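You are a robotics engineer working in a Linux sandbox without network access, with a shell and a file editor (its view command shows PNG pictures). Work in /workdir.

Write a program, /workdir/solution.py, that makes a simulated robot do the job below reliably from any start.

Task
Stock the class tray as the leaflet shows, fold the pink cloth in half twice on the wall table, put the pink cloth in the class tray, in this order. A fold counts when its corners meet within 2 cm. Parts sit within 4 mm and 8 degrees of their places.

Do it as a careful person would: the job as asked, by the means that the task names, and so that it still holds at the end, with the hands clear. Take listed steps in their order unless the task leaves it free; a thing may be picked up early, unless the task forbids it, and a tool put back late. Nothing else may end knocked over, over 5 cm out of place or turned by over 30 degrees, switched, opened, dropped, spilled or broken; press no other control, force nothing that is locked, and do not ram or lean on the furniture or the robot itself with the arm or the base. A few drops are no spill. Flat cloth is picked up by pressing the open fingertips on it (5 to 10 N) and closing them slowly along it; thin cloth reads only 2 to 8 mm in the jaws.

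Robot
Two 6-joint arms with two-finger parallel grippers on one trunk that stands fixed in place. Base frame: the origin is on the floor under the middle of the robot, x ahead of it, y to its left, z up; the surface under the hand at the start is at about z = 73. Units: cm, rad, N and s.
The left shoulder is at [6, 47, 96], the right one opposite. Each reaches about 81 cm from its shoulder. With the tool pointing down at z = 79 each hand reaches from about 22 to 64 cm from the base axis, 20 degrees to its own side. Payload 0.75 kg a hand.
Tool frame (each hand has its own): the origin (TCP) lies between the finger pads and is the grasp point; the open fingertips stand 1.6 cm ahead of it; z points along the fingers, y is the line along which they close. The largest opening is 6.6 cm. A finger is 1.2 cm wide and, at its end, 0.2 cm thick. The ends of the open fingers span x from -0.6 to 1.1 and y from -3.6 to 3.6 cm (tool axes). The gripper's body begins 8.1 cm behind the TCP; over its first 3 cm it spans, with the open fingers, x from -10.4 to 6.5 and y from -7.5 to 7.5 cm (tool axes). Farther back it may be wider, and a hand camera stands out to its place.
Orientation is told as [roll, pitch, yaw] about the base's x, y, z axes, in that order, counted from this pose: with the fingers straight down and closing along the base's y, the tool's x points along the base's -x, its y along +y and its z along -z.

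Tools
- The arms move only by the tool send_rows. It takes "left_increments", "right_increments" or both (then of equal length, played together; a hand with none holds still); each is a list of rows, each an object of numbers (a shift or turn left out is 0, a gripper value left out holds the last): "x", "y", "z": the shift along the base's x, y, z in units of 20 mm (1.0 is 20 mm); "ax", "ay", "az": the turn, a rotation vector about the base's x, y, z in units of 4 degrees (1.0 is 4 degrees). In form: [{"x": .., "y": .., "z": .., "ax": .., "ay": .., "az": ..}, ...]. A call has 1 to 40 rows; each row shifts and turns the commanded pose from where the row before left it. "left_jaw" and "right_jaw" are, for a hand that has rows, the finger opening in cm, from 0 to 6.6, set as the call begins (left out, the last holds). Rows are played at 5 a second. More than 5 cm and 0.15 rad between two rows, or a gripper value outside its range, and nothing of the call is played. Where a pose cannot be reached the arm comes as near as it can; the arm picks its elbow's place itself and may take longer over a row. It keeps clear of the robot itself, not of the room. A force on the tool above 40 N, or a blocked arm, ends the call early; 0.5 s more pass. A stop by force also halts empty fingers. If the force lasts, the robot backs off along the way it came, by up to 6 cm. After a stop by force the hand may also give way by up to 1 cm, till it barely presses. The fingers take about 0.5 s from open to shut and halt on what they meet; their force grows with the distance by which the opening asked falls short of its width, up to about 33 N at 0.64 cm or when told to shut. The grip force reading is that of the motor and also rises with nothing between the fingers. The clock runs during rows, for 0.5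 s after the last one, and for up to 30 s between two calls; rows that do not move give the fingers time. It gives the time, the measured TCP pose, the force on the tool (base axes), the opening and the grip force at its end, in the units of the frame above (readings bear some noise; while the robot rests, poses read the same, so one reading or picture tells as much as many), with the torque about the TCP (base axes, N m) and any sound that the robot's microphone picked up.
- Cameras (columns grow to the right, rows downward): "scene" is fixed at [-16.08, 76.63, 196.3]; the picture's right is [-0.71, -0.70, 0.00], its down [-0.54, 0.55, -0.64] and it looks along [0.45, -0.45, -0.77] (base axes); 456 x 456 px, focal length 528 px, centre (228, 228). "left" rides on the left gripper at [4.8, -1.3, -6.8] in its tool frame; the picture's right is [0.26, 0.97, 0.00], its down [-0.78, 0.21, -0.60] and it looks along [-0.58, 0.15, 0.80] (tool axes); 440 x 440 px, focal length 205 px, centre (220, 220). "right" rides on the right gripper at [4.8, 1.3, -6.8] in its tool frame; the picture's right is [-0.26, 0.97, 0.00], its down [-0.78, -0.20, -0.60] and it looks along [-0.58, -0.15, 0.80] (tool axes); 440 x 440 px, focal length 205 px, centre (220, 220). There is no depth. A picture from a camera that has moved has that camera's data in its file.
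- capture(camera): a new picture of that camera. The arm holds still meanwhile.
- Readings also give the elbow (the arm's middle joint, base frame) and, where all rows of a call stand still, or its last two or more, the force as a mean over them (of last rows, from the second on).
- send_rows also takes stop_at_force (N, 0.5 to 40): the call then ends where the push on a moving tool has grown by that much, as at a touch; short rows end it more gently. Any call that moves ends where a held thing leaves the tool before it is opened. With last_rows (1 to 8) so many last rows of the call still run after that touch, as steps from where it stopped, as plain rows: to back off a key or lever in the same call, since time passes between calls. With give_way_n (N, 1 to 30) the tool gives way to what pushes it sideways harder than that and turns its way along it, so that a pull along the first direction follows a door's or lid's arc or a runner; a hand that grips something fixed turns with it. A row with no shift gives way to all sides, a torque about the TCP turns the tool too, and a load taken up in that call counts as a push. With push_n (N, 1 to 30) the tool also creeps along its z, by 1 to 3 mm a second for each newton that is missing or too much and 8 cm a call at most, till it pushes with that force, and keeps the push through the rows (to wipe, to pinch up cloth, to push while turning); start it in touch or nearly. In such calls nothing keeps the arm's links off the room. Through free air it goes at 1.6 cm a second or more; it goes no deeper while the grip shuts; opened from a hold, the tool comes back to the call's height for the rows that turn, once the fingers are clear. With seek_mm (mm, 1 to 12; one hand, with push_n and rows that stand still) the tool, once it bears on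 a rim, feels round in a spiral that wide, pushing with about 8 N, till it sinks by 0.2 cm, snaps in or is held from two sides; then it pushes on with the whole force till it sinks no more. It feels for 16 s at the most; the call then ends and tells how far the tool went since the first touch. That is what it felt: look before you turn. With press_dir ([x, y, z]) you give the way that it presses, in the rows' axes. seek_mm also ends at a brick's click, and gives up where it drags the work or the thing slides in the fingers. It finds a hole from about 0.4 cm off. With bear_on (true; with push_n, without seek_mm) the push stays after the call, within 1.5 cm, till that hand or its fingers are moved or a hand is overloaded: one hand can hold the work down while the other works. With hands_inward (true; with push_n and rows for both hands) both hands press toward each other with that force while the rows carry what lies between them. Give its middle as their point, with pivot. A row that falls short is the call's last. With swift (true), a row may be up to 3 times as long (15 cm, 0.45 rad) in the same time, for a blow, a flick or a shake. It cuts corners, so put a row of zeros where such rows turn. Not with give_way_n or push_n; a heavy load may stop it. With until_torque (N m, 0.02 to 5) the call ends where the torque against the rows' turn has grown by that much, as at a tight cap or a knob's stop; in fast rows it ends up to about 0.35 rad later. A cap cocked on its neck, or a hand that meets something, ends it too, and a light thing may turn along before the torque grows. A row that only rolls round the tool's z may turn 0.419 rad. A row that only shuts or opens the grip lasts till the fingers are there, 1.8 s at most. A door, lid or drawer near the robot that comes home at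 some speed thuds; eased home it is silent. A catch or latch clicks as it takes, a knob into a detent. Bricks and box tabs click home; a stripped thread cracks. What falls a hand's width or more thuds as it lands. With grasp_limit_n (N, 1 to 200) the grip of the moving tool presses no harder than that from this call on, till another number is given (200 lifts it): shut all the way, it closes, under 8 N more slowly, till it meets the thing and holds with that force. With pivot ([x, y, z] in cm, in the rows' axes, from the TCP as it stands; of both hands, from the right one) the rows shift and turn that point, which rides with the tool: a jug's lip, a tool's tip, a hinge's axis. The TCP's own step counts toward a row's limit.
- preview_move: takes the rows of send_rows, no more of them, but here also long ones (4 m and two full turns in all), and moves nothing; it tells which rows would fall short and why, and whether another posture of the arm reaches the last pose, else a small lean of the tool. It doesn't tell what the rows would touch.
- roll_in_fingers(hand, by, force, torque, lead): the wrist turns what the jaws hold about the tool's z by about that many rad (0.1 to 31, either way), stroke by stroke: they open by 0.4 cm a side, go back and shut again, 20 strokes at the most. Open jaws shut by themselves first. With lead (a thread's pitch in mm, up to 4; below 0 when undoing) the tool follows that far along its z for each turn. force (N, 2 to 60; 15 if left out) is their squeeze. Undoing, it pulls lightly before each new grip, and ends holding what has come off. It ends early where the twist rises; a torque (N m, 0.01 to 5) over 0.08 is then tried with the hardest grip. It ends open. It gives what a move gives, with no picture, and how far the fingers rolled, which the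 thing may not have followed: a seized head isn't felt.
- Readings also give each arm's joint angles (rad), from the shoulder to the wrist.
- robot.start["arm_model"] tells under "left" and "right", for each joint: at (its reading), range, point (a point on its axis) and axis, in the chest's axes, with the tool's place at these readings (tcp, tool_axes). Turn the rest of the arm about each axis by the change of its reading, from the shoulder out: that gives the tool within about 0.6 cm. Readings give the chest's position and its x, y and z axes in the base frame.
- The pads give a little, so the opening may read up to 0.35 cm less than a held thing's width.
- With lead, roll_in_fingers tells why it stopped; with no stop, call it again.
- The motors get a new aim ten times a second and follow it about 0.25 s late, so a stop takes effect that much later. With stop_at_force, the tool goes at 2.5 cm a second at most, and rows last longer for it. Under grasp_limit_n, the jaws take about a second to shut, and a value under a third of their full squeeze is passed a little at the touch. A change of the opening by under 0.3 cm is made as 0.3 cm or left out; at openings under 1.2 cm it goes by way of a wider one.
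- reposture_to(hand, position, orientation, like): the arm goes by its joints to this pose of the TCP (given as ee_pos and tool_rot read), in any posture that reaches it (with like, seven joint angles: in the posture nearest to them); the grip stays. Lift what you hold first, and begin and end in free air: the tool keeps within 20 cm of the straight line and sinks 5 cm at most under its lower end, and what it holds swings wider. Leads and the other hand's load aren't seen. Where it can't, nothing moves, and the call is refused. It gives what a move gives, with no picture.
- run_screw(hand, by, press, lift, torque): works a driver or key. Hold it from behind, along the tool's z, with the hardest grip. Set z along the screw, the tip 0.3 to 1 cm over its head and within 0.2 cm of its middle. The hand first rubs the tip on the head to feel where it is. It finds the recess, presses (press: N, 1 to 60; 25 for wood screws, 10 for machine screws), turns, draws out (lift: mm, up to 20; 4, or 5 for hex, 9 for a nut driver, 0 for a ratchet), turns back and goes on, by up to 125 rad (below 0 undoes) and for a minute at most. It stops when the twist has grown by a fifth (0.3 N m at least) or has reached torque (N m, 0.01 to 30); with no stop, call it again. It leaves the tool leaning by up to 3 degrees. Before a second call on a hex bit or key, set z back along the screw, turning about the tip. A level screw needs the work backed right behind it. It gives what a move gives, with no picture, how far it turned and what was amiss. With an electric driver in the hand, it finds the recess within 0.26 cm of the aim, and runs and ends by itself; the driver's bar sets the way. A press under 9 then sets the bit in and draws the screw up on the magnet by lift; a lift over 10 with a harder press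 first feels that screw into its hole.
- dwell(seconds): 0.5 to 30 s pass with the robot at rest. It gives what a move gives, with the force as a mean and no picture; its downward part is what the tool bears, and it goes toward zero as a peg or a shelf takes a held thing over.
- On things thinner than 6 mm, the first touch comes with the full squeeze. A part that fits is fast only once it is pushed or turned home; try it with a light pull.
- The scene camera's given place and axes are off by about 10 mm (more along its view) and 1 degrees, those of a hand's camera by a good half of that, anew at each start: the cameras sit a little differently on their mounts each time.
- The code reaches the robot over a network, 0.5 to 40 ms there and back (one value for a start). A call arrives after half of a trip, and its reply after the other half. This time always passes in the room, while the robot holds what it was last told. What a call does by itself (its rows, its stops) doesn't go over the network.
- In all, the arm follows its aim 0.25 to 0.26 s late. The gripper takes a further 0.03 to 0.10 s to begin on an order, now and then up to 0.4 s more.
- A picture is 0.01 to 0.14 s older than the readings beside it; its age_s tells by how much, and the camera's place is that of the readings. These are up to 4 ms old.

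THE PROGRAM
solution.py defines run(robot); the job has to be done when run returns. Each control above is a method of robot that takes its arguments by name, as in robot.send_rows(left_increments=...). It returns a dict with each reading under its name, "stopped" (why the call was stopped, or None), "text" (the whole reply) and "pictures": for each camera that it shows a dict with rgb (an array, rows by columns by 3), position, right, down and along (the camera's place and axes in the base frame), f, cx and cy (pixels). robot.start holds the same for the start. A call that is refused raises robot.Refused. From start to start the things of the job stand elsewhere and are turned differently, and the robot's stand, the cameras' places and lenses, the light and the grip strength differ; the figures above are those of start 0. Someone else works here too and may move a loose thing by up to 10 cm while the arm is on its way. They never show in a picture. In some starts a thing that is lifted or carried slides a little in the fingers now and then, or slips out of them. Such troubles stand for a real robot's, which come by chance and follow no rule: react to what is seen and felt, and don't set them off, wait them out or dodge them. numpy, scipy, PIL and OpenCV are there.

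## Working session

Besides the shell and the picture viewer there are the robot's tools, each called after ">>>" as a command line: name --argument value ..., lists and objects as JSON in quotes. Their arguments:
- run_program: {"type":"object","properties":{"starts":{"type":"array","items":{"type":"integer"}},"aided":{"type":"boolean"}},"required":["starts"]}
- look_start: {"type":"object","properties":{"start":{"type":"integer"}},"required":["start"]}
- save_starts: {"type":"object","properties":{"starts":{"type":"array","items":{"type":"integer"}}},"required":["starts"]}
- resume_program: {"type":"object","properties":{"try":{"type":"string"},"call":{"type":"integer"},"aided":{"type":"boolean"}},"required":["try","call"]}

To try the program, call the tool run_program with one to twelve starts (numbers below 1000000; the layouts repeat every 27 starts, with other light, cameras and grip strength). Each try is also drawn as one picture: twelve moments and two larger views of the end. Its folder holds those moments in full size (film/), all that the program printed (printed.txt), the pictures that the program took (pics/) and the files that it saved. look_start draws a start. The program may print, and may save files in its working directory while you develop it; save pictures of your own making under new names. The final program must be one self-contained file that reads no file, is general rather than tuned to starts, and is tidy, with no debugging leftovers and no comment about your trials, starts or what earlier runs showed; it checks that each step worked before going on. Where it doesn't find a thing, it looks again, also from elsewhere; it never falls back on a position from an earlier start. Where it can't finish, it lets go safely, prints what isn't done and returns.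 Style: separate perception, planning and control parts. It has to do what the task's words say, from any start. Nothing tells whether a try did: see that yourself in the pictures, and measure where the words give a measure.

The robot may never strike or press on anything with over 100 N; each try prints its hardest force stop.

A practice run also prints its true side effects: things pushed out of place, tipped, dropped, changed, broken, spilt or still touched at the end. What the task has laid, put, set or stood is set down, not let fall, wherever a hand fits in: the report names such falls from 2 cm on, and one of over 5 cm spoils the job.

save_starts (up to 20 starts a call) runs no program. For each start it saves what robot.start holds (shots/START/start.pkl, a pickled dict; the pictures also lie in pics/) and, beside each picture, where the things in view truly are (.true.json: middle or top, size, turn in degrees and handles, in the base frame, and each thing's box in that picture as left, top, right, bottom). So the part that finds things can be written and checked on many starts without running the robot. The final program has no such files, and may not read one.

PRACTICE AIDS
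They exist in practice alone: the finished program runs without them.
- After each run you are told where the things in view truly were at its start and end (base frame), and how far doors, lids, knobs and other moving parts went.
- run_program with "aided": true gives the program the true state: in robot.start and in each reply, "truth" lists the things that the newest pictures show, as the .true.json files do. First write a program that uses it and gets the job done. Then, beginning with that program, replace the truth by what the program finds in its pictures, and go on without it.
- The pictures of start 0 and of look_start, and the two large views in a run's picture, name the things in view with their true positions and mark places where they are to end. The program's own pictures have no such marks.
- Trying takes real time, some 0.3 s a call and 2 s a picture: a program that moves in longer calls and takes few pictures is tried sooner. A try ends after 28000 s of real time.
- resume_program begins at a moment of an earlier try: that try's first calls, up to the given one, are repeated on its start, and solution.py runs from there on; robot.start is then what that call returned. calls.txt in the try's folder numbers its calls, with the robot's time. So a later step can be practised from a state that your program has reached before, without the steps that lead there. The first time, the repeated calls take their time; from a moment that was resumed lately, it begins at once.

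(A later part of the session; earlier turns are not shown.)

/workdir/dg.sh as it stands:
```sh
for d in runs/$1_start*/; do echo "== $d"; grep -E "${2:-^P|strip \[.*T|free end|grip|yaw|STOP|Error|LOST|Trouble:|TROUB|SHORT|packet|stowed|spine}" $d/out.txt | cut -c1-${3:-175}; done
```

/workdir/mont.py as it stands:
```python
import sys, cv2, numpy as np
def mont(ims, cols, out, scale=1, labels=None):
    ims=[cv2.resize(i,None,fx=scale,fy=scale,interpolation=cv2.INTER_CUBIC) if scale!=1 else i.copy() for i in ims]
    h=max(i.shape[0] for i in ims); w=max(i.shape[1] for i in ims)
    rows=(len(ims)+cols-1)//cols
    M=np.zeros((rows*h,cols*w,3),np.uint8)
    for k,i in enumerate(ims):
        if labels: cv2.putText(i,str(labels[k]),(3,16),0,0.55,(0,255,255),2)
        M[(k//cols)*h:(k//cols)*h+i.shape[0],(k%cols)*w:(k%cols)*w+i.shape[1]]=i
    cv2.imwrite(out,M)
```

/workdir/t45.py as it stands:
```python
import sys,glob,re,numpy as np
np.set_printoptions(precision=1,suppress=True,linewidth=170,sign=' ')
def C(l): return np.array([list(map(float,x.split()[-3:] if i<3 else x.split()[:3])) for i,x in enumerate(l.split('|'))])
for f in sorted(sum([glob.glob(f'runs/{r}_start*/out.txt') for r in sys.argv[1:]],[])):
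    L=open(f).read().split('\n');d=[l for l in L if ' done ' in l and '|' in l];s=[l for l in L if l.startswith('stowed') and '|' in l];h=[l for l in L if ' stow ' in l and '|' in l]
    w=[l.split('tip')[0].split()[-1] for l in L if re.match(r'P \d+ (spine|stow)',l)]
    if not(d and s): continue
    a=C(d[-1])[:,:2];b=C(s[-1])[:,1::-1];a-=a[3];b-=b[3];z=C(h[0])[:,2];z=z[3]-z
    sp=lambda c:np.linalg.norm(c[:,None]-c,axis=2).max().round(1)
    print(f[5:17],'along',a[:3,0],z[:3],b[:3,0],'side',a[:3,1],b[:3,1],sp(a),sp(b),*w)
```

>>> run_program --starts '[272,275,276,277,281,293,295,301,306,316]' --aided true

```text
start 272: the program ran to its end; ended at 320 s after 215 calls; force stops 0; side effects: none; picture: runs/075_start272/film.png
truly, at the start (base frame, cm): class tray middle [57.0, -24.6, 76.4], turned -87.0 degrees; ribbon spool middle [52.1, 56.9, 73.9], turned 166.0 degrees; ribbon spool middle [74.0, 44.2, 73.9], turned -91.0 degrees; ribbon spool middle [38.1, 32.3, 73.9], turned -172.0 degrees; ribbon spool middle [50.8, 49.8, 74.5], turned 129.0 degrees; ribbon spool middle [72.7, 52.5, 73.9], turned -101.0 degrees; stamen tube middle [74.0, 36.9, 76.4], turned 88.0 degrees; stamen tube middle [34.1, 54.3, 76.4], turned -94.0 degrees; stamen tube middle [52.4, 30.9, 76.4], turned -92.0 degrees; stamen tube middle [66.8, 39.8, 77.0], turned 174.0 degrees; tint pot middle [63.2, 31.4, 75.1], turned 22.0 degrees; tint pot middle [40.2, 46.0, 75.7], turned -87.0 degrees; pink cloth middle [48.8, 8.4, 73.1], its own corners [[35.8, 25.7, 73.1], [33.9, -7.5, 73.1], [61.6, -8.4, 73.1], [63.6, 23.6, 73.1]], 100% lying open; wall table top [56.0, 10.0, 73.0], turned -90.0 degrees; class tray top [51.2, -24.9, 73.5], turned -87.0 degrees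; parts board middle [52.2, 44.5, 74.1], turned -90.0 degrees
truly, at the end (base frame, cm): class tray middle [57.0, -24.6, 76.4], turned -87.0 degrees; ribbon spool middle [52.1, 56.9, 73.9], turned 166.0 degrees; ribbon spool middle [74.0, 44.2, 73.9], turned -91.0 degrees; ribbon spool middle [38.1, 32.3, 73.9], turned -172.0 degrees; ribbon spool middle [50.8, 49.8, 74.5], turned 129.0 degrees; ribbon spool middle [72.7, 52.5, 73.9], turned -101.0 degrees; stamen tube middle [74.0, 36.9, 76.4], turned 88.0 degrees; stamen tube middle [34.1, 54.3, 76.4], turned -94.0 degrees; stamen tube middle [51.9, 34.0, 74.2], turned -140.0 degrees; stamen tube middle [66.8, 39.8, 77.0], turned 174.0 degrees; tint pot middle [63.2, 31.4, 75.1], turned 22.0 degrees; tint pot middle [40.2, 46.0, 75.7], turned -87.0 degrees; pink cloth middle [50.4, -25.2, 73.8], its own corners [[54.9, -15.7, 73.8], [54.9, -15.9, 73.7], [54.9, -16.2, 73.6], [55.2, -16.1, 73.9]], 26% lying open; wall table top [56.0, 10.0, 73.0], turned -90.0 degrees; class tray top [51.2, -24.9, 73.5], turned -87.0 degrees; parts board middle [52.2, 44.5, 74.1], turned -90.0 degrees

start 275: the program ran to its end; ended at 310 s after 211 calls; force stops 0; side effects: none; picture: runs/075_start275/film.png
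truly, at the start (base frame, cm): class tray middle [58.0, -25.3, 76.4], turned -87.0 degrees; ribbon spool middle [48.1, 50.5, 74.5], turned 157.0 degrees; ribbon spool middle [74.6, 40.5, 73.9], turned -40.0 degrees; ribbon spool middle [45.7, 31.8, 73.9], turned 47.0 degrees; ribbon spool middle [59.6, 52.3, 74.5], turned -175.0 degrees; ribbon spool middle [69.0, 53.4, 74.3], turned 155.0 degrees; stamen tube middle [54.5, 30.7, 76.4], turned 79.0 degrees; stamen tube middle [53.0, 41.4, 77.0], turned -12.0 degrees; stamen tube middle [42.0, 58.5, 73.8], turned 0.0 degrees; stamen tube middle [54.5, 48.4, 77.0], turned 117.0 degrees; tint pot middle [57.1, 42.2, 75.7], turned -116.0 degrees; tint pot middle [47.6, 57.7, 75.1], turned 47.0 degrees; pink cloth middle [46.7, 11.4, 73.1], its own corners [[32.8, 27.9, 73.1], [32.8, -5.3, 73.1], [60.4, -4.7, 73.1], [60.6, 27.4, 73.1]], 98% lying open; wall table top [56.0, 10.0, 73.0], turned -90.0 degrees; class tray top [52.3, -25.5, 73.5], turned -87.0 degrees; parts board middle [52.2, 44.5, 74.1], turned -90.0 degrees
truly, at the end (base frame, cm): class tray middle [58.0, -25.3, 76.4], turned -87.0 degrees; ribbon spool middle [48.1, 50.5, 74.5], turned 157.0 degrees; ribbon spool middle [74.6, 40.5, 73.9], turned -40.0 degrees; ribbon spool middle [45.7, 31.8, 73.9], turned 47.0 degrees; ribbon spool middle [59.6, 52.3, 74.5], turned -175.0 degrees; ribbon spool middle [69.0, 53.4, 74.3], turned 155.0 degrees; stamen tube middle [53.0, 41.4, 77.0], turned -12.0 degrees; stamen tube middle [42.0, 58.5, 73.8], turned 0.0 degrees; stamen tube middle [54.5, 48.4, 77.0], turned 117.0 degrees; tint pot middle [57.1, 42.2, 75.7], turned -116.0 degrees; tint pot middle [47.6, 57.7, 75.1], turned 47.0 degrees; pink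 cloth middle [51.8, -23.8, 74.1], its own corners [[53.8, -14.5, 74.5], [53.5, -14.5, 73.8], [53.6, -14.8, 73.6], [55.6, -15.2, 73.7]], 26% lying open; wall table top [56.0, 10.0, 73.0], turned -90.0 degrees; class tray top [52.3, -25.5, 73.5], turned -87.0 degrees; parts board middle [52.2, 44.5, 74.1], turned -90.0 degrees; leaflet middle [73.5, 11.5, 87.7], turned -90.0 degrees

start 276: the program ran to its end; ended at 279 s after 191 calls; force stops 0; side effects: none; picture: runs/075_start276/film.png
truly, at the start (base frame, cm): class tray middle [54.1, -35.1, 76.4], turned 96.0 degrees; ribbon spool middle [31.1, 22.8, 74.2], turned 25.0 degrees; ribbon spool middle [40.9, 46.0, 74.2], turned -35.0 degrees; ribbon spool middle [30.4, 37.5, 74.3], turned -5.0 degrees; ribbon spool middle [69.5, 35.1, 73.9], turned -56.0 degrees; ribbon spool middle [54.4, 47.5, 73.9], turned -151.0 degrees; stamen tube middle [44.8, 29.5, 77.0], turned 24.0 degrees; stamen tube middle [66.1, 31.8, 73.8], turned 87.0 degrees; stamen tube middle [53.5, 26.3, 77.0], turned -6.0 degrees; stamen tube middle [44.4, 35.8, 77.0], turned -97.0 degrees; tint pot middle [32.3, 30.1, 75.7], turned -103.0 degrees; tint pot middle [68.1, 42.4, 75.1], turned -100.0 degrees; pink cloth middle [45.7, 1.5, 73.1], its own corners [[31.8, 18.0, 73.1], [31.7, -15.2, 73.1], [59.4, -14.6, 73.1], [59.6, 17.5, 73.1]], 98% lying open; wall table top [51.0, 0.0, 73.0], turned -90.0 degrees; class tray top [59.8, -34.5, 73.5], turned 96.0 degrees; parts board middle [47.2, 34.5, 74.1], turned -90.0 degrees
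truly, at the end (base frame, cm): class tray middle [54.1, -35.1, 76.4], turned 96.0 degrees; ribbon spool middle [33.5, 21.0, 73.9], turned 16.0 degrees; ribbon spool middle [40.9, 46.0, 74.2], turned -35.0 degrees; ribbon spool middle [30.4, 37.5, 74.3], turned -5.0 degrees; ribbon spool middle [69.5, 35.1, 73.9], turned -56.0 degrees; ribbon spool middle [54.4, 47.5, 73.9], turned -151.0 degrees; stamen tube middle [44.8, 29.5, 77.0], turned 24.0 degrees; stamen tube middle [66.1, 31.8, 73.8], turned 87.0 degrees; stamen tube middle [44.4, 35.8, 77.0], turned -97.0 degrees; tint pot middle [32.3, 30.1, 75.7], turned -103.0 degrees; tint pot middle [68.1, 42.4, 75.1], turned -100.0 degrees; pink cloth middle [58.5, -32.7, 73.8], its own corners [[62.8, -23.1, 74.3], [62.5, -23.3, 73.9], [62.8, -23.7, 73.6], [63.9, -24.2, 73.8]], 27% lying open; wall table top [51.0, 0.0, 73.0], turned -90.0 degrees; class tray top [59.8, -34.5, 73.5], turned 96.0 degrees; parts board middle [47.2, 34.5, 74.1], turned -90.0 degrees; leaflet middle [68.1, 1.4, 87.7], turned -88.0 degrees

start 277: the program ran to its end; ended at 312 s after 214 calls; force stops 0; side effects: none; picture: runs/075_start277/film.png
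truly, at the start (base frame, cm): class tray middle [54.5, -26.6, 76.4], turned -91.0 degrees; ribbon spool middle [42.5, 40.8, 74.5], turned -165.0 degrees; ribbon spool middle [68.8, 44.6, 73.9], turned -164.0 degrees; ribbon spool middle [32.8, 49.5, 74.5], turned 48.0 degrees; ribbon spool middle [31.1, 57.0, 73.9], turned -33.0 degrees; ribbon spool middle [52.8, 47.0, 74.5], turned -5.0 degrees; stamen tube middle [53.0, 30.0, 76.4], turned -48.0 degrees; stamen tube middle [38.2, 56.5, 76.4], turned -63.0 degrees; stamen tube middle [51.9, 41.3, 77.0], turned -133.0 degrees; stamen tube middle [69.1, 54.2, 76.4], turned -60.0 degrees; tint pot middle [43.8, 56.1, 75.1], turned -10.0 degrees; tint pot middle [46.5, 31.4, 74.3], turned 5.0 degrees; pink cloth middle [42.4, 10.4, 73.1], its own corners [[28.1, 26.6, 73.1], [28.8, -6.6, 73.1], [56.5, -5.4, 73.1], [56.0, 26.7, 73.1]], 98% lying open; wall table top [51.0, 10.0, 73.0], turned -90.0 degrees; class tray top [48.8, -26.5, 73.5], turned -91.0 degrees; parts board middle [47.2, 44.5, 74.1], turned -90.0 degrees
truly, at the end (base frame, cm): class tray middle [54.5, -26.6, 76.4], turned -91.0 degrees; ribbon spool middle [42.5, 40.8, 74.5], turned -165.0 degrees; ribbon spool middle [68.8, 44.6, 73.9], turned -164.0 degrees; ribbon spool middle [32.8, 49.5, 74.5], turned 48.0 degrees; ribbon spool middle [31.1, 57.0, 73.9], turned -33.0 degrees; ribbon spool middle [52.8, 47.0, 74.5], turned -5.0 degrees; stamen tube middle [53.0, 30.0, 76.4], turned -48.0 degrees; stamen tube middle [38.2, 56.5, 76.4], turned -63.0 degrees; stamen tube middle [51.9, 41.3, 77.0], turned -133.0 degrees; stamen tube middle [69.1, 54.2, 76.4], turned -60.0 degrees; tint pot middle [43.8, 56.1, 75.1], turned -10.0 degrees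; tint pot middle [46.5, 31.4, 74.3], turned 5.0 degrees; pink cloth middle [47.9, -24.2, 74.1], its own corners [[49.9, -15.6, 75.1], [50.0, -15.6, 75.0], [49.5, -15.6, 74.0], [52.2, -16.5, 73.8]], 19% lying open; wall table top [51.0, 10.0, 73.0], turned -90.0 degrees; class tray top [48.8, -26.5, 73.5], turned -91.0 degrees; parts board middle [47.2, 44.5, 74.1], turned -90.0 degrees

start 281: the program ran to its end; ended at 370 s after 253 calls; force stops 0; side effects: none; picture: runs/075_start281/film.png
truly, at the start (base frame, cm): class tray middle [49.5, -26.5, 76.4], turned -91.0 degrees; ribbon spool middle [32.8, 58.9, 73.9], turned -67.0 degrees; ribbon spool middle [41.3, 57.9, 73.9], turned 71.0 degrees; ribbon spool middle [29.8, 48.5, 74.2], turned 97.0 degrees; ribbon spool middle [67.4, 44.4, 73.9], turned 115.0 degrees; ribbon spool middle [36.9, 45.5, 74.5], turned -173.0 degrees; stamen tube middle [56.1, 43.2, 77.0], turned -44.0 degrees; stamen tube middle [46.2, 46.2, 77.0], turned 144.0 degrees; stamen tube middle [61.6, 50.9, 77.0], turned -179.0 degrees; stamen tube middle [47.2, 30.2, 76.4], turned 177.0 degrees; tint pot middle [32.6, 31.5, 74.3], turned -171.0 degrees; tint pot middle [56.9, 56.0, 75.1], turned -115.0 degrees; pink cloth middle [44.3, 8.7, 73.1], its own corners [[29.0, 24.0, 73.1], [31.8, -9.1, 73.1], [59.3, -6.2, 73.1], [56.8, 25.8, 73.1]], 99% lying open; wall table top [51.0, 10.0, 73.0], turned -90.0 degrees; class tray top [43.7, -26.4, 73.5], turned -91.0 degrees; parts board middle [47.2, 44.5, 74.1], turned -90.0 degrees
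truly, at the end (base frame, cm): class tray middle [49.5, -26.5, 76.4], turned -91.0 degrees; ribbon spool middle [32.8, 58.9, 73.9], turned -67.0 degrees; ribbon spool middle [41.3, 57.9, 73.9], turned 71.0 degrees; ribbon spool middle [29.8, 48.5, 74.2], turned 97.0 degrees; ribbon spool middle [67.4, 44.4, 73.9], turned 115.0 degrees; ribbon spool middle [36.9, 45.5, 74.5], turned -173.0 degrees; stamen tube middle [56.1, 43.2, 77.0], turned -44.0 degrees; stamen tube middle [46.2, 46.2, 77.0], turned 144.0 degrees; stamen tube middle [61.6, 50.9, 77.0], turned -179.0 degrees; stamen tube middle [47.2, 30.2, 76.4], turned 171.0 degrees; tint pot middle [32.6, 31.5, 74.3], turned -171.0 degrees; tint pot middle [56.9, 56.0, 75.1], turned -115.0 degrees; pink cloth middle [42.4, -24.9, 73.7], its own corners [[47.7, -15.9, 73.9], [48.5, -16.2, 74.1], [48.4, -16.8, 73.9], [47.8, -16.6, 74.0]], 27% lying open; wall table top [51.0, 10.0, 73.0], turned -90.0 degrees; class tray top [43.7, -26.4, 73.5], turned -91.0 degrees; parts board middle [47.2, 44.5, 74.1], turned -90.0 degrees

start 293: the program ran to its end; ended at 314 s after 213 calls; force stops 0; side effects: none; picture: runs/075_start293/film.png
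truly, at the start (base frame, cm): class tray middle [55.7, -20.7, 76.4], turned -91.0 degrees; ribbon spool middle [69.5, 57.5, 74.3], turned 158.0 degrees; ribbon spool middle [49.0, 54.2, 74.5], turned 179.0 degrees; ribbon spool middle [42.8, 47.9, 74.5], turned 98.0 degrees; ribbon spool middle [74.3, 46.3, 73.9], turned -63.0 degrees; ribbon spool middle [35.3, 39.9, 74.2], turned -149.0 degrees; stamen tube middle [62.2, 34.5, 76.4], turned 38.0 degrees; stamen tube middle [55.9, 35.6, 76.4], turned -157.0 degrees; stamen tube middle [50.5, 36.3, 76.4], turned -178.0 degrees; stamen tube middle [57.7, 48.9, 77.0], turned 56.0 degrees; tint pot middle [38.9, 63.0, 75.1], turned -73.0 degrees; tint pot middle [43.8, 35.3, 75.1], turned -28.0 degrees; pink cloth middle [51.1, 11.5, 73.1], its own corners [[37.4, 28.2, 73.1], [36.9, -5.0, 73.1], [64.6, -4.8, 73.1], [65.2, 27.3, 73.1]], 100% lying open; wall table top [56.1, 15.0, 73.0], turned -90.0 degrees; class tray top [49.9, -20.6, 73.5], turned -91.0 degrees; parts board middle [52.9, 49.6, 74.1], turned -91.0 degrees
truly, at the end (base frame, cm): class tray middle [55.7, -20.7, 76.4], turned -91.0 degrees; ribbon spool middle [69.5, 57.5, 74.3], turned 158.0 degrees; ribbon spool middle [49.0, 54.2, 74.5], turned 179.0 degrees; ribbon spool middle [42.8, 47.9, 74.5], turned 98.0 degrees; ribbon spool middle [74.3, 46.3, 73.9], turned -63.0 degrees; ribbon spool middle [35.3, 39.9, 74.2], turned -149.0 degrees; stamen tube middle [62.2, 34.5, 76.4], turned 38.0 degrees; stamen tube middle [55.9, 35.6, 76.4], turned -157.0 degrees; stamen tube middle [50.5, 36.3, 76.4], turned -178.0 degrees; stamen tube middle [57.7, 48.9, 77.0], turned 56.0 degrees; tint pot middle [38.9, 63.0, 75.1], turned -73.0 degrees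; tint pot middle [43.8, 35.3, 75.1], turned -28.0 degrees; pink cloth middle [49.0, -20.9, 73.9], its own corners [[56.3, -12.3, 73.7], [55.3, -12.4, 73.6], [54.4, -13.4, 73.5], [54.2, -12.7, 73.8]], 27% lying open; wall table top [56.1, 15.0, 73.0], turned -90.0 degrees; class tray top [49.9, -20.6, 73.5], turned -91.0 degrees; parts board middle [52.9, 49.6, 74.1], turned -91.0 degrees

start 295: the program ran to its end; ended at 278 s after 184 calls; force stops 1, the hardest at 40 N; side effects: none; picture: runs/075_start295/film.png
truly, at the start (base frame, cm): class tray middle [55.2, -39.7, 76.4], turned 82.0 degrees; ribbon spool middle [52.3, 19.5, 74.4], turned 72.0 degrees; ribbon spool middle [34.2, 30.0, 74.5], turned -138.0 degrees; ribbon spool middle [69.3, 24.6, 73.9], turned -137.0 degrees; ribbon spool middle [54.1, 29.6, 74.5], turned -49.0 degrees; ribbon spool middle [36.1, 37.9, 74.5], turned 73.0 degrees; stamen tube middle [43.1, 31.1, 77.0], turned 43.0 degrees; stamen tube middle [64.7, 42.3, 76.4], turned 96.0 degrees; stamen tube middle [71.6, 30.6, 76.4], turned -115.0 degrees; stamen tube middle [52.7, 38.8, 77.0], turned 120.0 degrees; tint pot middle [69.7, 37.6, 75.1], turned 103.0 degrees; tint pot middle [46.1, 36.6, 75.7], turned -96.0 degrees; pink cloth middle [45.7, -3.5, 73.1], its own corners [[31.8, 13.0, 73.1], [31.7, -20.2, 73.1], [59.4, -19.6, 73.1], [59.6, 12.5, 73.1]], 98% lying open; wall table top [51.0, -5.0, 73.0], turned -90.0 degrees; class tray top [60.9, -40.5, 73.5], turned 82.0 degrees; leaflet middle [67.0, -2.7, 87.7], turned -92.0 degrees
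truly, at the end (base frame, cm): class tray middle [55.2, -39.7, 76.4], turned 82.0 degrees; ribbon spool middle [52.2, 19.8, 74.5], turned 71.0 degrees; ribbon spool middle [34.2, 30.0, 74.5], turned -138.0 degrees; ribbon spool middle [69.3, 24.6, 73.9], turned -137.0 degrees; ribbon spool middle [54.1, 29.6, 74.5], turned -49.0 degrees; ribbon spool middle [36.1, 37.9, 74.5], turned 73.0 degrees; stamen tube middle [64.7, 42.3, 76.4], turned 96.0 degrees; stamen tube middle [71.6, 30.6, 76.4], turned -115.0 degrees; stamen tube middle [52.7, 38.8, 77.0], turned 120.0 degrees; tint pot middle [69.7, 37.6, 75.1], turned 103.0 degrees; tint pot middle [46.1, 36.6, 75.7], turned -96.0 degrees; pink cloth middle [61.5, -38.7, 74.4], its own corners [[63.5, -29.8, 74.6], [63.5, -29.8, 74.2], [64.3, -30.4, 73.7], [65.2, -31.4, 73.9]], 18% lying open; wall table top [51.0, -5.0, 73.0], turned -90.0 degrees; class tray top [60.9, -40.5, 73.5], turned 82.0 degrees; parts board middle [47.2, 29.5, 74.1], turned -90.0 degrees; leaflet middle [67.0, -2.7, 87.7], turned -92.0 degrees

start 301: the program ran to its end; ended at 309 s after 207 calls; force stops 0; side effects: none; picture: runs/075_start301/film.png
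truly, at the start (base frame, cm): class tray middle [55.1, -29.8, 76.4], turned -89.0 degrees; ribbon spool middle [72.6, 33.5, 73.9], turned -86.0 degrees; ribbon spool middle [46.5, 51.0, 74.2], turned -174.0 degrees; ribbon spool middle [37.5, 48.3, 74.5], turned 25.0 degrees; ribbon spool middle [55.9, 44.5, 74.5], turned 57.0 degrees; ribbon spool middle [55.8, 30.5, 74.5], turned 140.0 degrees; stamen tube middle [56.1, 36.4, 77.0], turned -92.0 degrees; stamen tube middle [64.4, 52.2, 76.4], turned 81.0 degrees; stamen tube middle [33.4, 34.4, 76.4], turned 56.0 degrees; stamen tube middle [57.7, 52.2, 76.4], turned 152.0 degrees; tint pot middle [73.7, 43.4, 75.1], turned -152.0 degrees; tint pot middle [72.5, 52.7, 75.1], turned -40.0 degrees; pink cloth middle [48.2, 8.0, 73.1], its own corners [[34.5, 24.7, 73.1], [34.1, -8.5, 73.1], [61.8, -8.3, 73.1], [62.3, 23.9, 73.1]], 98% lying open; wall table top [56.0, 5.0, 73.0], turned -90.0 degrees; class tray top [49.4, -29.9, 73.5], turned -89.0 degrees
truly, at the end (base frame, cm): class tray middle [55.1, -29.8, 76.4], turned -89.0 degrees; ribbon spool middle [72.6, 33.5, 73.9], turned -86.0 degrees; ribbon spool middle [46.5, 51.0, 74.2], turned -174.0 degrees; ribbon spool middle [37.5, 48.3, 74.5], turned 25.0 degrees; ribbon spool middle [55.9, 44.5, 74.5], turned 57.0 degrees; ribbon spool middle [55.8, 30.5, 74.5], turned 140.0 degrees; stamen tube middle [56.1, 36.4, 77.0], turned -92.0 degrees; stamen tube middle [64.4, 52.2, 76.4], turned 81.0 degrees; stamen tube middle [33.4, 34.4, 76.4], turned 56.0 degrees; stamen tube middle [57.7, 52.2, 76.4], turned 152.0 degrees; tint pot middle [73.7, 43.4, 75.1], turned -152.0 degrees; tint pot middle [72.5, 52.7, 75.1], turned -40.0 degrees; pink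 cloth middle [49.0, -30.6, 73.8], its own corners [[54.7, -21.7, 73.7], [54.9, -22.1, 73.7], [54.8, -22.6, 73.6], [54.0, -21.9, 73.9]], 26% lying open; wall table top [56.0, 5.0, 73.0], turned -90.0 degrees; class tray top [49.4, -29.9, 73.5], turned -89.0 degrees; parts board middle [52.2, 39.5, 74.1], turned -90.0 degrees

start 306: the program ran to its end; ended at 286 s after 186 calls; force stops 0; side effects: none; picture: runs/075_start306/film.png
truly, at the start (base frame, cm): class tray middle [55.5, -29.2, 76.4], turned -89.0 degrees; ribbon spool middle [43.2, 26.3, 73.9], turned 86.0 degrees; ribbon spool middle [48.1, 45.2, 74.5], turned -62.0 degrees; ribbon spool middle [38.8, 32.4, 74.5], turned 3.0 degrees; ribbon spool middle [58.2, 37.9, 74.5], turned -66.0 degrees; ribbon spool middle [57.0, 47.8, 74.5], turned -164.0 degrees; stamen tube middle [77.0, 37.8, 76.4], turned -11.0 degrees; stamen tube middle [65.8, 31.2, 77.0], turned 8.0 degrees; stamen tube middle [37.0, 51.1, 76.4], turned 142.0 degrees; stamen tube middle [72.3, 34.2, 76.4], turned 17.0 degrees; tint pot middle [61.3, 30.8, 75.7], turned -177.0 degrees; tint pot middle [70.4, 52.3, 75.1], turned -5.0 degrees; pink cloth middle [46.6, 1.2, 73.1], its own corners [[32.8, 17.8, 73.1], [32.5, -15.4, 73.1], [60.2, -15.0, 73.1], [60.6, 17.1, 73.1]], 99% lying open; wall table top [56.0, 5.0, 73.0], turned -90.0 degrees; class tray top [49.8, -29.3, 73.5], turned -89.0 degrees; leaflet middle [73.2, 7.2, 87.7], turned -89.0 degrees
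truly, at the end (base frame, cm): class tray middle [55.5, -29.2, 76.4], turned -89.0 degrees; ribbon spool middle [48.1, 45.2, 74.5], turned -62.0 degrees; ribbon spool middle [38.8, 32.4, 74.5], turned 3.0 degrees; ribbon spool middle [58.2, 37.9, 74.5], turned -66.0 degrees; ribbon spool middle [57.0, 47.8, 74.5], turned -164.0 degrees; stamen tube middle [77.0, 37.8, 76.4], turned -11.0 degrees; stamen tube middle [65.8, 31.2, 77.0], turned 8.0 degrees; stamen tube middle [37.0, 51.1, 76.4], turned 142.0 degrees; stamen tube middle [72.3, 34.2, 76.4], turned 17.0 degrees; tint pot middle [61.3, 30.8, 75.7], turned -177.0 degrees; tint pot middle [70.4, 52.3, 75.1], turned -5.0 degrees; pink cloth middle [49.4, -30.5, 74.1], its own corners [[54.7, -21.4, 73.6], [56.3, -23.6, 73.7], [55.7, -23.6, 73.6], [55.6, -21.9, 73.6]], 25% lying open; wall table top [56.0, 5.0, 73.0], turned -90.0 degrees; class tray top [49.8, -29.3, 73.5], turned -89.0 degrees; parts board middle [52.2, 39.5, 74.1], turned -90.0 degrees; leaflet middle [73.2, 7.2, 87.7], turned -89.0 degrees

start 316: the program ran to its end; ended at 307 s after 208 calls; force stops 0; side effects: none; picture: runs/075_start316/film.png
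truly, at the start (base frame, cm): class tray middle [53.5, -26.7, 76.4], turned -89.0 degrees; ribbon spool middle [43.3, 56.9, 73.9], turned -143.0 degrees; ribbon spool middle [39.1, 48.6, 74.5], turned 5.0 degrees; ribbon spool middle [36.9, 35.7, 74.5], turned -62.0 degrees; ribbon spool middle [62.5, 54.7, 74.4], turned -120.0 degrees; ribbon spool middle [54.5, 44.5, 74.5], turned 94.0 degrees; stamen tube middle [71.1, 38.6, 76.4], turned -110.0 degrees; stamen tube middle [71.6, 34.7, 76.4], turned -82.0 degrees; stamen tube middle [30.2, 48.2, 76.4], turned -140.0 degrees; stamen tube middle [47.4, 29.4, 76.4], turned 180.0 degrees; tint pot middle [54.3, 38.4, 75.7], turned 18.0 degrees; tint pot middle [71.4, 45.0, 75.1], turned 107.0 degrees; pink cloth middle [42.0, 11.3, 73.1], its own corners [[28.6, 28.3, 73.1], [27.5, -4.9, 73.1], [55.2, -5.3, 73.1], [56.4, 26.8, 73.1]], 99% lying open; wall table top [51.1, 10.0, 73.0], turned -90.0 degrees; class tray top [47.8, -26.8, 73.5], turned -89.0 degrees; parts board middle [47.2, 44.5, 74.1], turned -90.0 degrees
truly, at the end (base frame, cm): class tray middle [53.5, -26.7, 76.4], turned -89.0 degrees; ribbon spool middle [39.1, 48.6, 74.5], turned 5.0 degrees; ribbon spool middle [36.9, 35.7, 74.5], turned -62.0 degrees; ribbon spool middle [62.5, 54.7, 74.4], turned -120.0 degrees; ribbon spool middle [54.5, 44.5, 74.5], turned 94.0 degrees; stamen tube middle [71.1, 38.6, 76.4], turned -110.0 degrees; stamen tube middle [71.6, 34.7, 76.4], turned -82.0 degrees; stamen tube middle [30.2, 48.2, 76.4], turned -140.0 degrees; stamen tube middle [47.4, 29.4, 76.4], turned 180.0 degrees; tint pot middle [54.3, 38.4, 75.7], turned 18.0 degrees; tint pot middle [71.4, 45.0, 75.1], turned 107.0 degrees; pink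 cloth middle [47.0, -24.9, 73.7], its own corners [[53.0, -16.6, 73.8], [53.0, -16.6, 73.6], [53.5, -16.9, 73.6], [53.6, -17.3, 73.8]], 26% lying open; wall table top [51.1, 10.0, 73.0], turned -90.0 degrees; class tray top [47.8, -26.8, 73.5], turned -89.0 degrees; parts board middle [47.2, 44.5, 74.1], turned -90.0 degrees; leaflet middle [68.7, 7.7, 87.7], turned -91.0 degrees
```

```bash
cd /workdir; python t45.py 075; sh dg.sh 075 "P pinch|P tent| f1 |scoop|JAM|STOP|TROUB|Trouble:|Error|SHORT|^end" 125
```

```text
075_start272 along [ 0.7 -0.3  0.3] [ 0.7  0.5  0.1] [ 0.4  0.2 -0.1] side [-0.1  0.7 -0.1] [-0.3 -0.3 -0.3] 1.3 0.5 0.42 0.38 0.36
075_start275 along [ 0.6  0.4  1.1] [ 0.6  0.6  0.2] [ 0.7  0.7  0.4] side [-0.4  0.4 -0.6] [-1.8 -2.1 -2. ] 1.3 2.2 0.17 0.17 0.14
075_start276 along [ 0.8  0.6  1.1] [ 1.1  1.   0.4] [ 1.1  0.9  0.5] side [-0.2  0.7  0.1] [-1.1 -1.4 -1.1] 1.1 1.7 0.18 0.18 0.18
075_start277 along [ 0.6  0.6  0.5] [ 1.2  1.2 -0.6] [ 0.9  0.9  0.9] side [-0.4  0.4 -0.8] [-2.3 -2.2 -2.7] 1.2 2.8 0.20 0.20 0.16
075_start281 along [ 0.6  0.2  0.3] [ 0.9  0.7 -0.1] [ 0.7  0.4 -0.2] side [ 0.   1.8 -0.3] [-0.1  0.7  0.6] 2.1 1.1 0.22 0.22 0.22
075_start293 along [ 0.1 -0.2 -1.7] [ 1.   0.8 -1.4] [ 0.4  0.3 -0.7] side [ 2.3  2.1 -1.5] [ 2.1  1.1  0.2] 4.2 2.2 0.24 0.23 0.23
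075_start295 along [ 0.8  0.2 -0.2] [ 2.3  2.5  1.4] [ 1.6  1.6  1. ] side [-0.1 -0.4 -2.4] [-1.7 -1.7 -0.9] 2.5 2.3 0.45 0.39 0.39
075_start301 along [ 0.  -0.5 -0.2] [ 0.6  0.4 -0.1] [ 0.2 -0.2 -0.7] side [ 1.4  1.8  1. ] [ 0.7  0.9  0.8] 1.9 1.1 0.26 0.26 0.26
075_start306 along [ 1.1 -0.9  0.3] [ 0.3 -1.  -0.9] [ 0.5 -1.7 -1.7] side [-1.7 -0.8 -1.6] [-0.9  0.7  0.1] 2.2 2.7 0.42 0.24 0.24
075_start316 along [ 0.7  0.7  1.1] [ 0.7  0.7  0.5] [ 0.7  0.7  0.4] side [-0.3  0.2 -0.2] [-0.6 -0.6 -0.1] 1.1 0.9 0.20 0.20 0.20
== runs/075_start272/
P pinch 3.20 [ 2.2 -1.3  1.9 -1.7]
P tent [0.19, 0.21] [ 0.35 -0.62]
P 139 f1 -0.4 15.8 -13.3 | -0.1 -18.1 -12.2 | 0.8 -17.7 -12.0 | -0.2 15.4 -13.3 spread 33.9 0.19 tip [-0.16 14.84 -0.44]
P 141 f1 17.5 -0.7 -11.6 | -16.4 1.2 -12.5 | -16.1 -0.6 -13.0 | 16.9 -0.9 -11.8 spread 34.0 0.21 tip [14.97  0.09  0.23]
P 143 f1 17.5 8.6 -1.5 | -15.7 11.7 -1.4 | -15.6 11.1 -1.5 | 16.9 8.6 -1.5 spread 33.3 0.21 tip [14.97 -0.16 -0.45]
  scoop 0
end 215 319.50 525.16 6.90
== runs/075_start275/
P pinch 3.20 [ 2.4 -0.9  1.7 -1.7]
P tent [0.2, 0.17] [ 0.33 -0.41]
P 137 f1 1.0 16.6 -12.4 | -0.5 -16.7 -12.8 | 0.3 -16.4 -12.7 | 1.4 16.3 -12.4 spread 33.3 0.20 tip [ 0.52 14.74  0.17]
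P 139 f1 17.0 0.7 -11.6 | -16.6 1.3 -11.9 | -16.5 -0.6 -12.5 | 16.4 -0.6 -12.3 spread 33.6 0.20 tip [14.71  0.31 -0.02]
P 141 f1 17.6 9.3 -1.4 | -15.7 12.1 -1.3 | -15.9 11.6 -1.5 | 17.0 9.6 -1.4 spread 33.6 0.20 tip [14.72  0.04 -0.19]
  scoop 0
<run_path>.Trouble: the cloth does not lie wholly in the tray's big compartment
end 211 310.10 511.00 6.63
== runs/075_start276/
P pinch 3.20 [ 1.9 -1.4  1.8 -1.5]
P tent [0.22, 0.18] [1.4  0.78]
P 112 f1 1.2 16.7 -12.7 | -0.6 -17.1 -12.7 | 0.0 -16.8 -12.6 | 1.4 16.1 -12.6 spread 33.8 0.22 tip [ 0.42 14.76  0.08]
P 114 f1 17.4 0.5 -12.2 | -16.4 2.1 -11.7 | -16.2 -0.7 -12.2 | 16.5 -1.0 -12.8 spread 33.8 0.22 tip [14.65  0.21 -0.42]
P 116 f1 18.0 11.1 -1.6 | -15.9 12.3 -1.6 | -15.9 11.9 -2.1 | 17.1 11.3 -1.6 spread 33.9 0.22 tip [14.77 -0.24 -0.02]
  scoop 0
<run_path>.Trouble: the cloth does not lie wholly in the tray's big compartment
end 191 279.20 492.66 6.74
== runs/075_start277/
P pinch 3.20 [ 1.6 -1.6  2.  -1.1]
P tent [0.2, 0.2] [-0.69  0.03]
P 136 f1 -2.1 17.9 -10.7 | 0.5 -15.7 -12.7 | 1.1 -15.9 -12.5 | -0.3 17.2 -11.4 spread 34.0 0.20 tip [-0.01 14.76 -0.02]
P 138 f1 17.2 2.0 -10.2 | -16.5 1.3 -12.4 | -16.7 -0.2 -12.7 | 16.3 1.7 -11.1 spread 34.1 0.20 tip [14.74  0.23 -0.04]
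P 140 f1 17.5 10.8 -1.0 | -16.2 12.6 -0.9 | -16.4 12.1 -1.0 | 16.9 11.2 -1.0 spread 33.9 0.20 tip [14.85 -0.12  0.63]
  scoop 0
<run_path>.Trouble: the cloth does not lie wholly in the tray's big compartment
end 214 311.90 514.70 6.74
== runs/075_start281/
P pinch 3.20 [ 2.2 -1.2  3.6  0.2]
STOP 111 stopped in row 3 (right hand): the held thing left the tool; the commanded pose is now the measured one
P tent [0.22, 0.0] [1.3  1.31]
TROUBLE pinch
P pinch 3.20 [ 1.7 -1.5  1.9 -1.5]
P tent [0.18, 0.2] [1.05 0.19]
P 173 f1 0.3 16.5 -12.6 | 0.2 -17.3 -12.6 | 0.7 -16.8 -12.6 | 0.5 15.9 -12.6 spread 33.8 0.18 tip [-0.06 14.93  0.09]
P 175 f1 17.5 -0.4 -11.7 | -16.3 1.5 -11.8 | -16.1 -0.4 -12.2 | 16.9 -0.5 -11.7 spread 33.9 0.18 tip [14.87  0.21 -0.05]
P 177 f1 18.2 9.7 -1.2 | -15.6 12.4 -1.1 | -15.5 12.0 -1.3 | 17.5 9.7 -1.2 spread 33.9 0.18 tip [14.85  0.02  0.32]
  scoop 0
end 253 369.80 566.46 7.06
== runs/075_start293/
P pinch 3.20 [ 1.8 -1.4  2.  -1.1]
P tent [0.18, 0.2] [0.45 0.21]
P 137 f1 -2.1 17.5 -10.6 | 0.7 -15.9 -12.0 | 1.3 -16.7 -11.3 | -2.0 16.4 -11.7 spread 34.4 0.18 tip [-0.32 14.61 -0.16]
P 139 f1 17.9 0.1 -9.5 | -15.5 -0.1 -13.0 | -16.0 -3.1 -12.7 | 17.0 0.1 -10.5 spread 34.2 0.18 tip [14.49  0.21  0.25]
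P 141 f1 17.5 11.3 -1.1 | -16.2 12.1 -1.1 | -16.2 10.2 -1.3 | 16.7 9.9 -1.1 spread 33.7 0.18 tip [14.59  0.01 -0.01]
  scoop 0
end 213 314.10 525.23 6.53
== runs/075_start295/
P pinch 3.20 [ 1.6 -1.2  1.9 -1.5]
P tent [0.18, 0.21] [0.84 0.08]
P 113 f1 0.9 17.0 -12.9 | -0.8 -16.9 -12.3 | -0.1 -16.5 -12.2 | 1.6 16.2 -12.8 spread 33.9 0.18 tip [ 0.19 14.7  -0.05]
P 115 f1 17.1 -0.8 -12.5 | -16.5 0.9 -11.5 | -16.5 -0.9 -11.6 | 15.9 -3.4 -12.6 spread 33.7 0.18 tip [14.32  0.44 -0.31]
P 117 f1 17.6 12.0 -1.5 | -16.3 12.1 -1.8 | -16.3 11.5 -2.2 | 16.8 12.1 -1.5 spread 33.9 0.18 tip [14.6  -0.05  0.07]
  scoop 1
STOP 130 stopped in row 6 (left hand): the force on the tool passed its limit at 40 N (the readings are from after the stop);
<run_path>.Trouble: the cloth does not lie wholly in the tray's big compartment
end 184 277.90 522.95 6.54
== runs/075_start301/
P pinch 3.20 [ 2.  -1.4  1.7 -1.6]
P tent [0.22, 0.22] [0.87 0.2 ]
P 132 f1 0.2 16.6 -12.5 | 0.4 -17.0 -12.6 | 1.0 -16.8 -12.4 | 1.1 16.3 -12.7 spread 33.6 0.22 tip [-0.07 14.86  0.02]
P 134 f1 17.0 0.1 -12.4 | -16.6 1.8 -11.9 | -16.4 0.1 -12.4 | 16.6 -0.5 -12.7 spread 33.6 0.22 tip [14.77 -0.   -0.17]
P 136 f1 17.6 11.0 -1.3 | -16.1 12.4 -1.4 | -16.1 11.6 -1.7 | 17.2 10.0 -1.3 spread 33.7 0.22 tip [14.75  0.18  0.09]
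  scoop 0
end 207 309.00 500.66 6.63
== runs/075_start306/
P pinch 3.20 [ 1.9 -1.3  1.7 -1.9]
P tent [0.21, 0.21] [1.11 0.79]
P 113 f1 0.7 17.7 -10.4 | -2.4 -15.9 -11.6 | 3.1 -16.5 -11.4 | 1.6 16.9 -12.9 spread 34.3 0.21 tip [-0.14 14.43 -0.26]
P 115 f1 17.7 1.0 -9.1 | -16.0 1.5 -12.1 | -16.1 -0.2 -12.7 | 17.2 0.9 -11.3 spread 34.0 0.21 tip [14.43  0.21  0.15]
P 117 f1 18.4 8.2 -1.2 | -15.3 12.5 -1.1 | -15.7 12.0 -1.4 | 17.6 10.4 -1.1 spread 34.3 0.21 tip [14.4  -0.13 -0.02]
  scoop 0
  JAM 0.75
end 186 285.90 479.11 6.35
== runs/075_start316/
P pinch 3.20 [ 2.1 -1.1  1.3 -2.1]
P tent [0.18, 0.17] [ 0.13 -1.07]
P 133 f1 0.0 16.5 -12.5 | -1.4 -16.8 -12.6 | -0.8 -16.7 -12.5 | 0.7 16.1 -12.6 spread 33.3 0.18 tip [ 0.24 14.68  0.09]
P 135 f1 16.8 -0.3 -11.7 | -16.7 1.6 -12.0 | -16.5 -0.6 -12.4 | 16.2 -0.7 -12.1 spread 33.6 0.20 tip [14.53  0.   -0.19]
P 137 f1 17.4 9.0 -1.3 | -15.9 12.2 -1.2 | -16.2 11.8 -1.4 | 16.7 9.2 -1.3 spread 33.7 0.20 tip [14.65 -0.15 -0.29]
  scoop 0
end 208 307.10 522.04 6.73
```

```bash
cd /workdir && python - <<'E'
import cv2,glob
from mont import mont
fs=[f'runs/070_start277/sc_{t}.png' for t in ('a','b0.6','turn','lay')]
ims=[cv2.resize(cv2.imread(f)[130:330,120:320],(500,500),interpolation=cv2.INTER_CUBIC) for f in fs]
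ims+=[cv2.resize(cv2.imread(f'runs/075_start{s}/d{n:04d}.jpg'),(500,500),interpolation=cv2.INTER_AREA) for s,n in ((277,136),(277,138),(293,137),(293,139),(293,141))]
mont(ims,3,'v/m.png',1,list('abcdefghi'))
E
```

```text
(no output)
```

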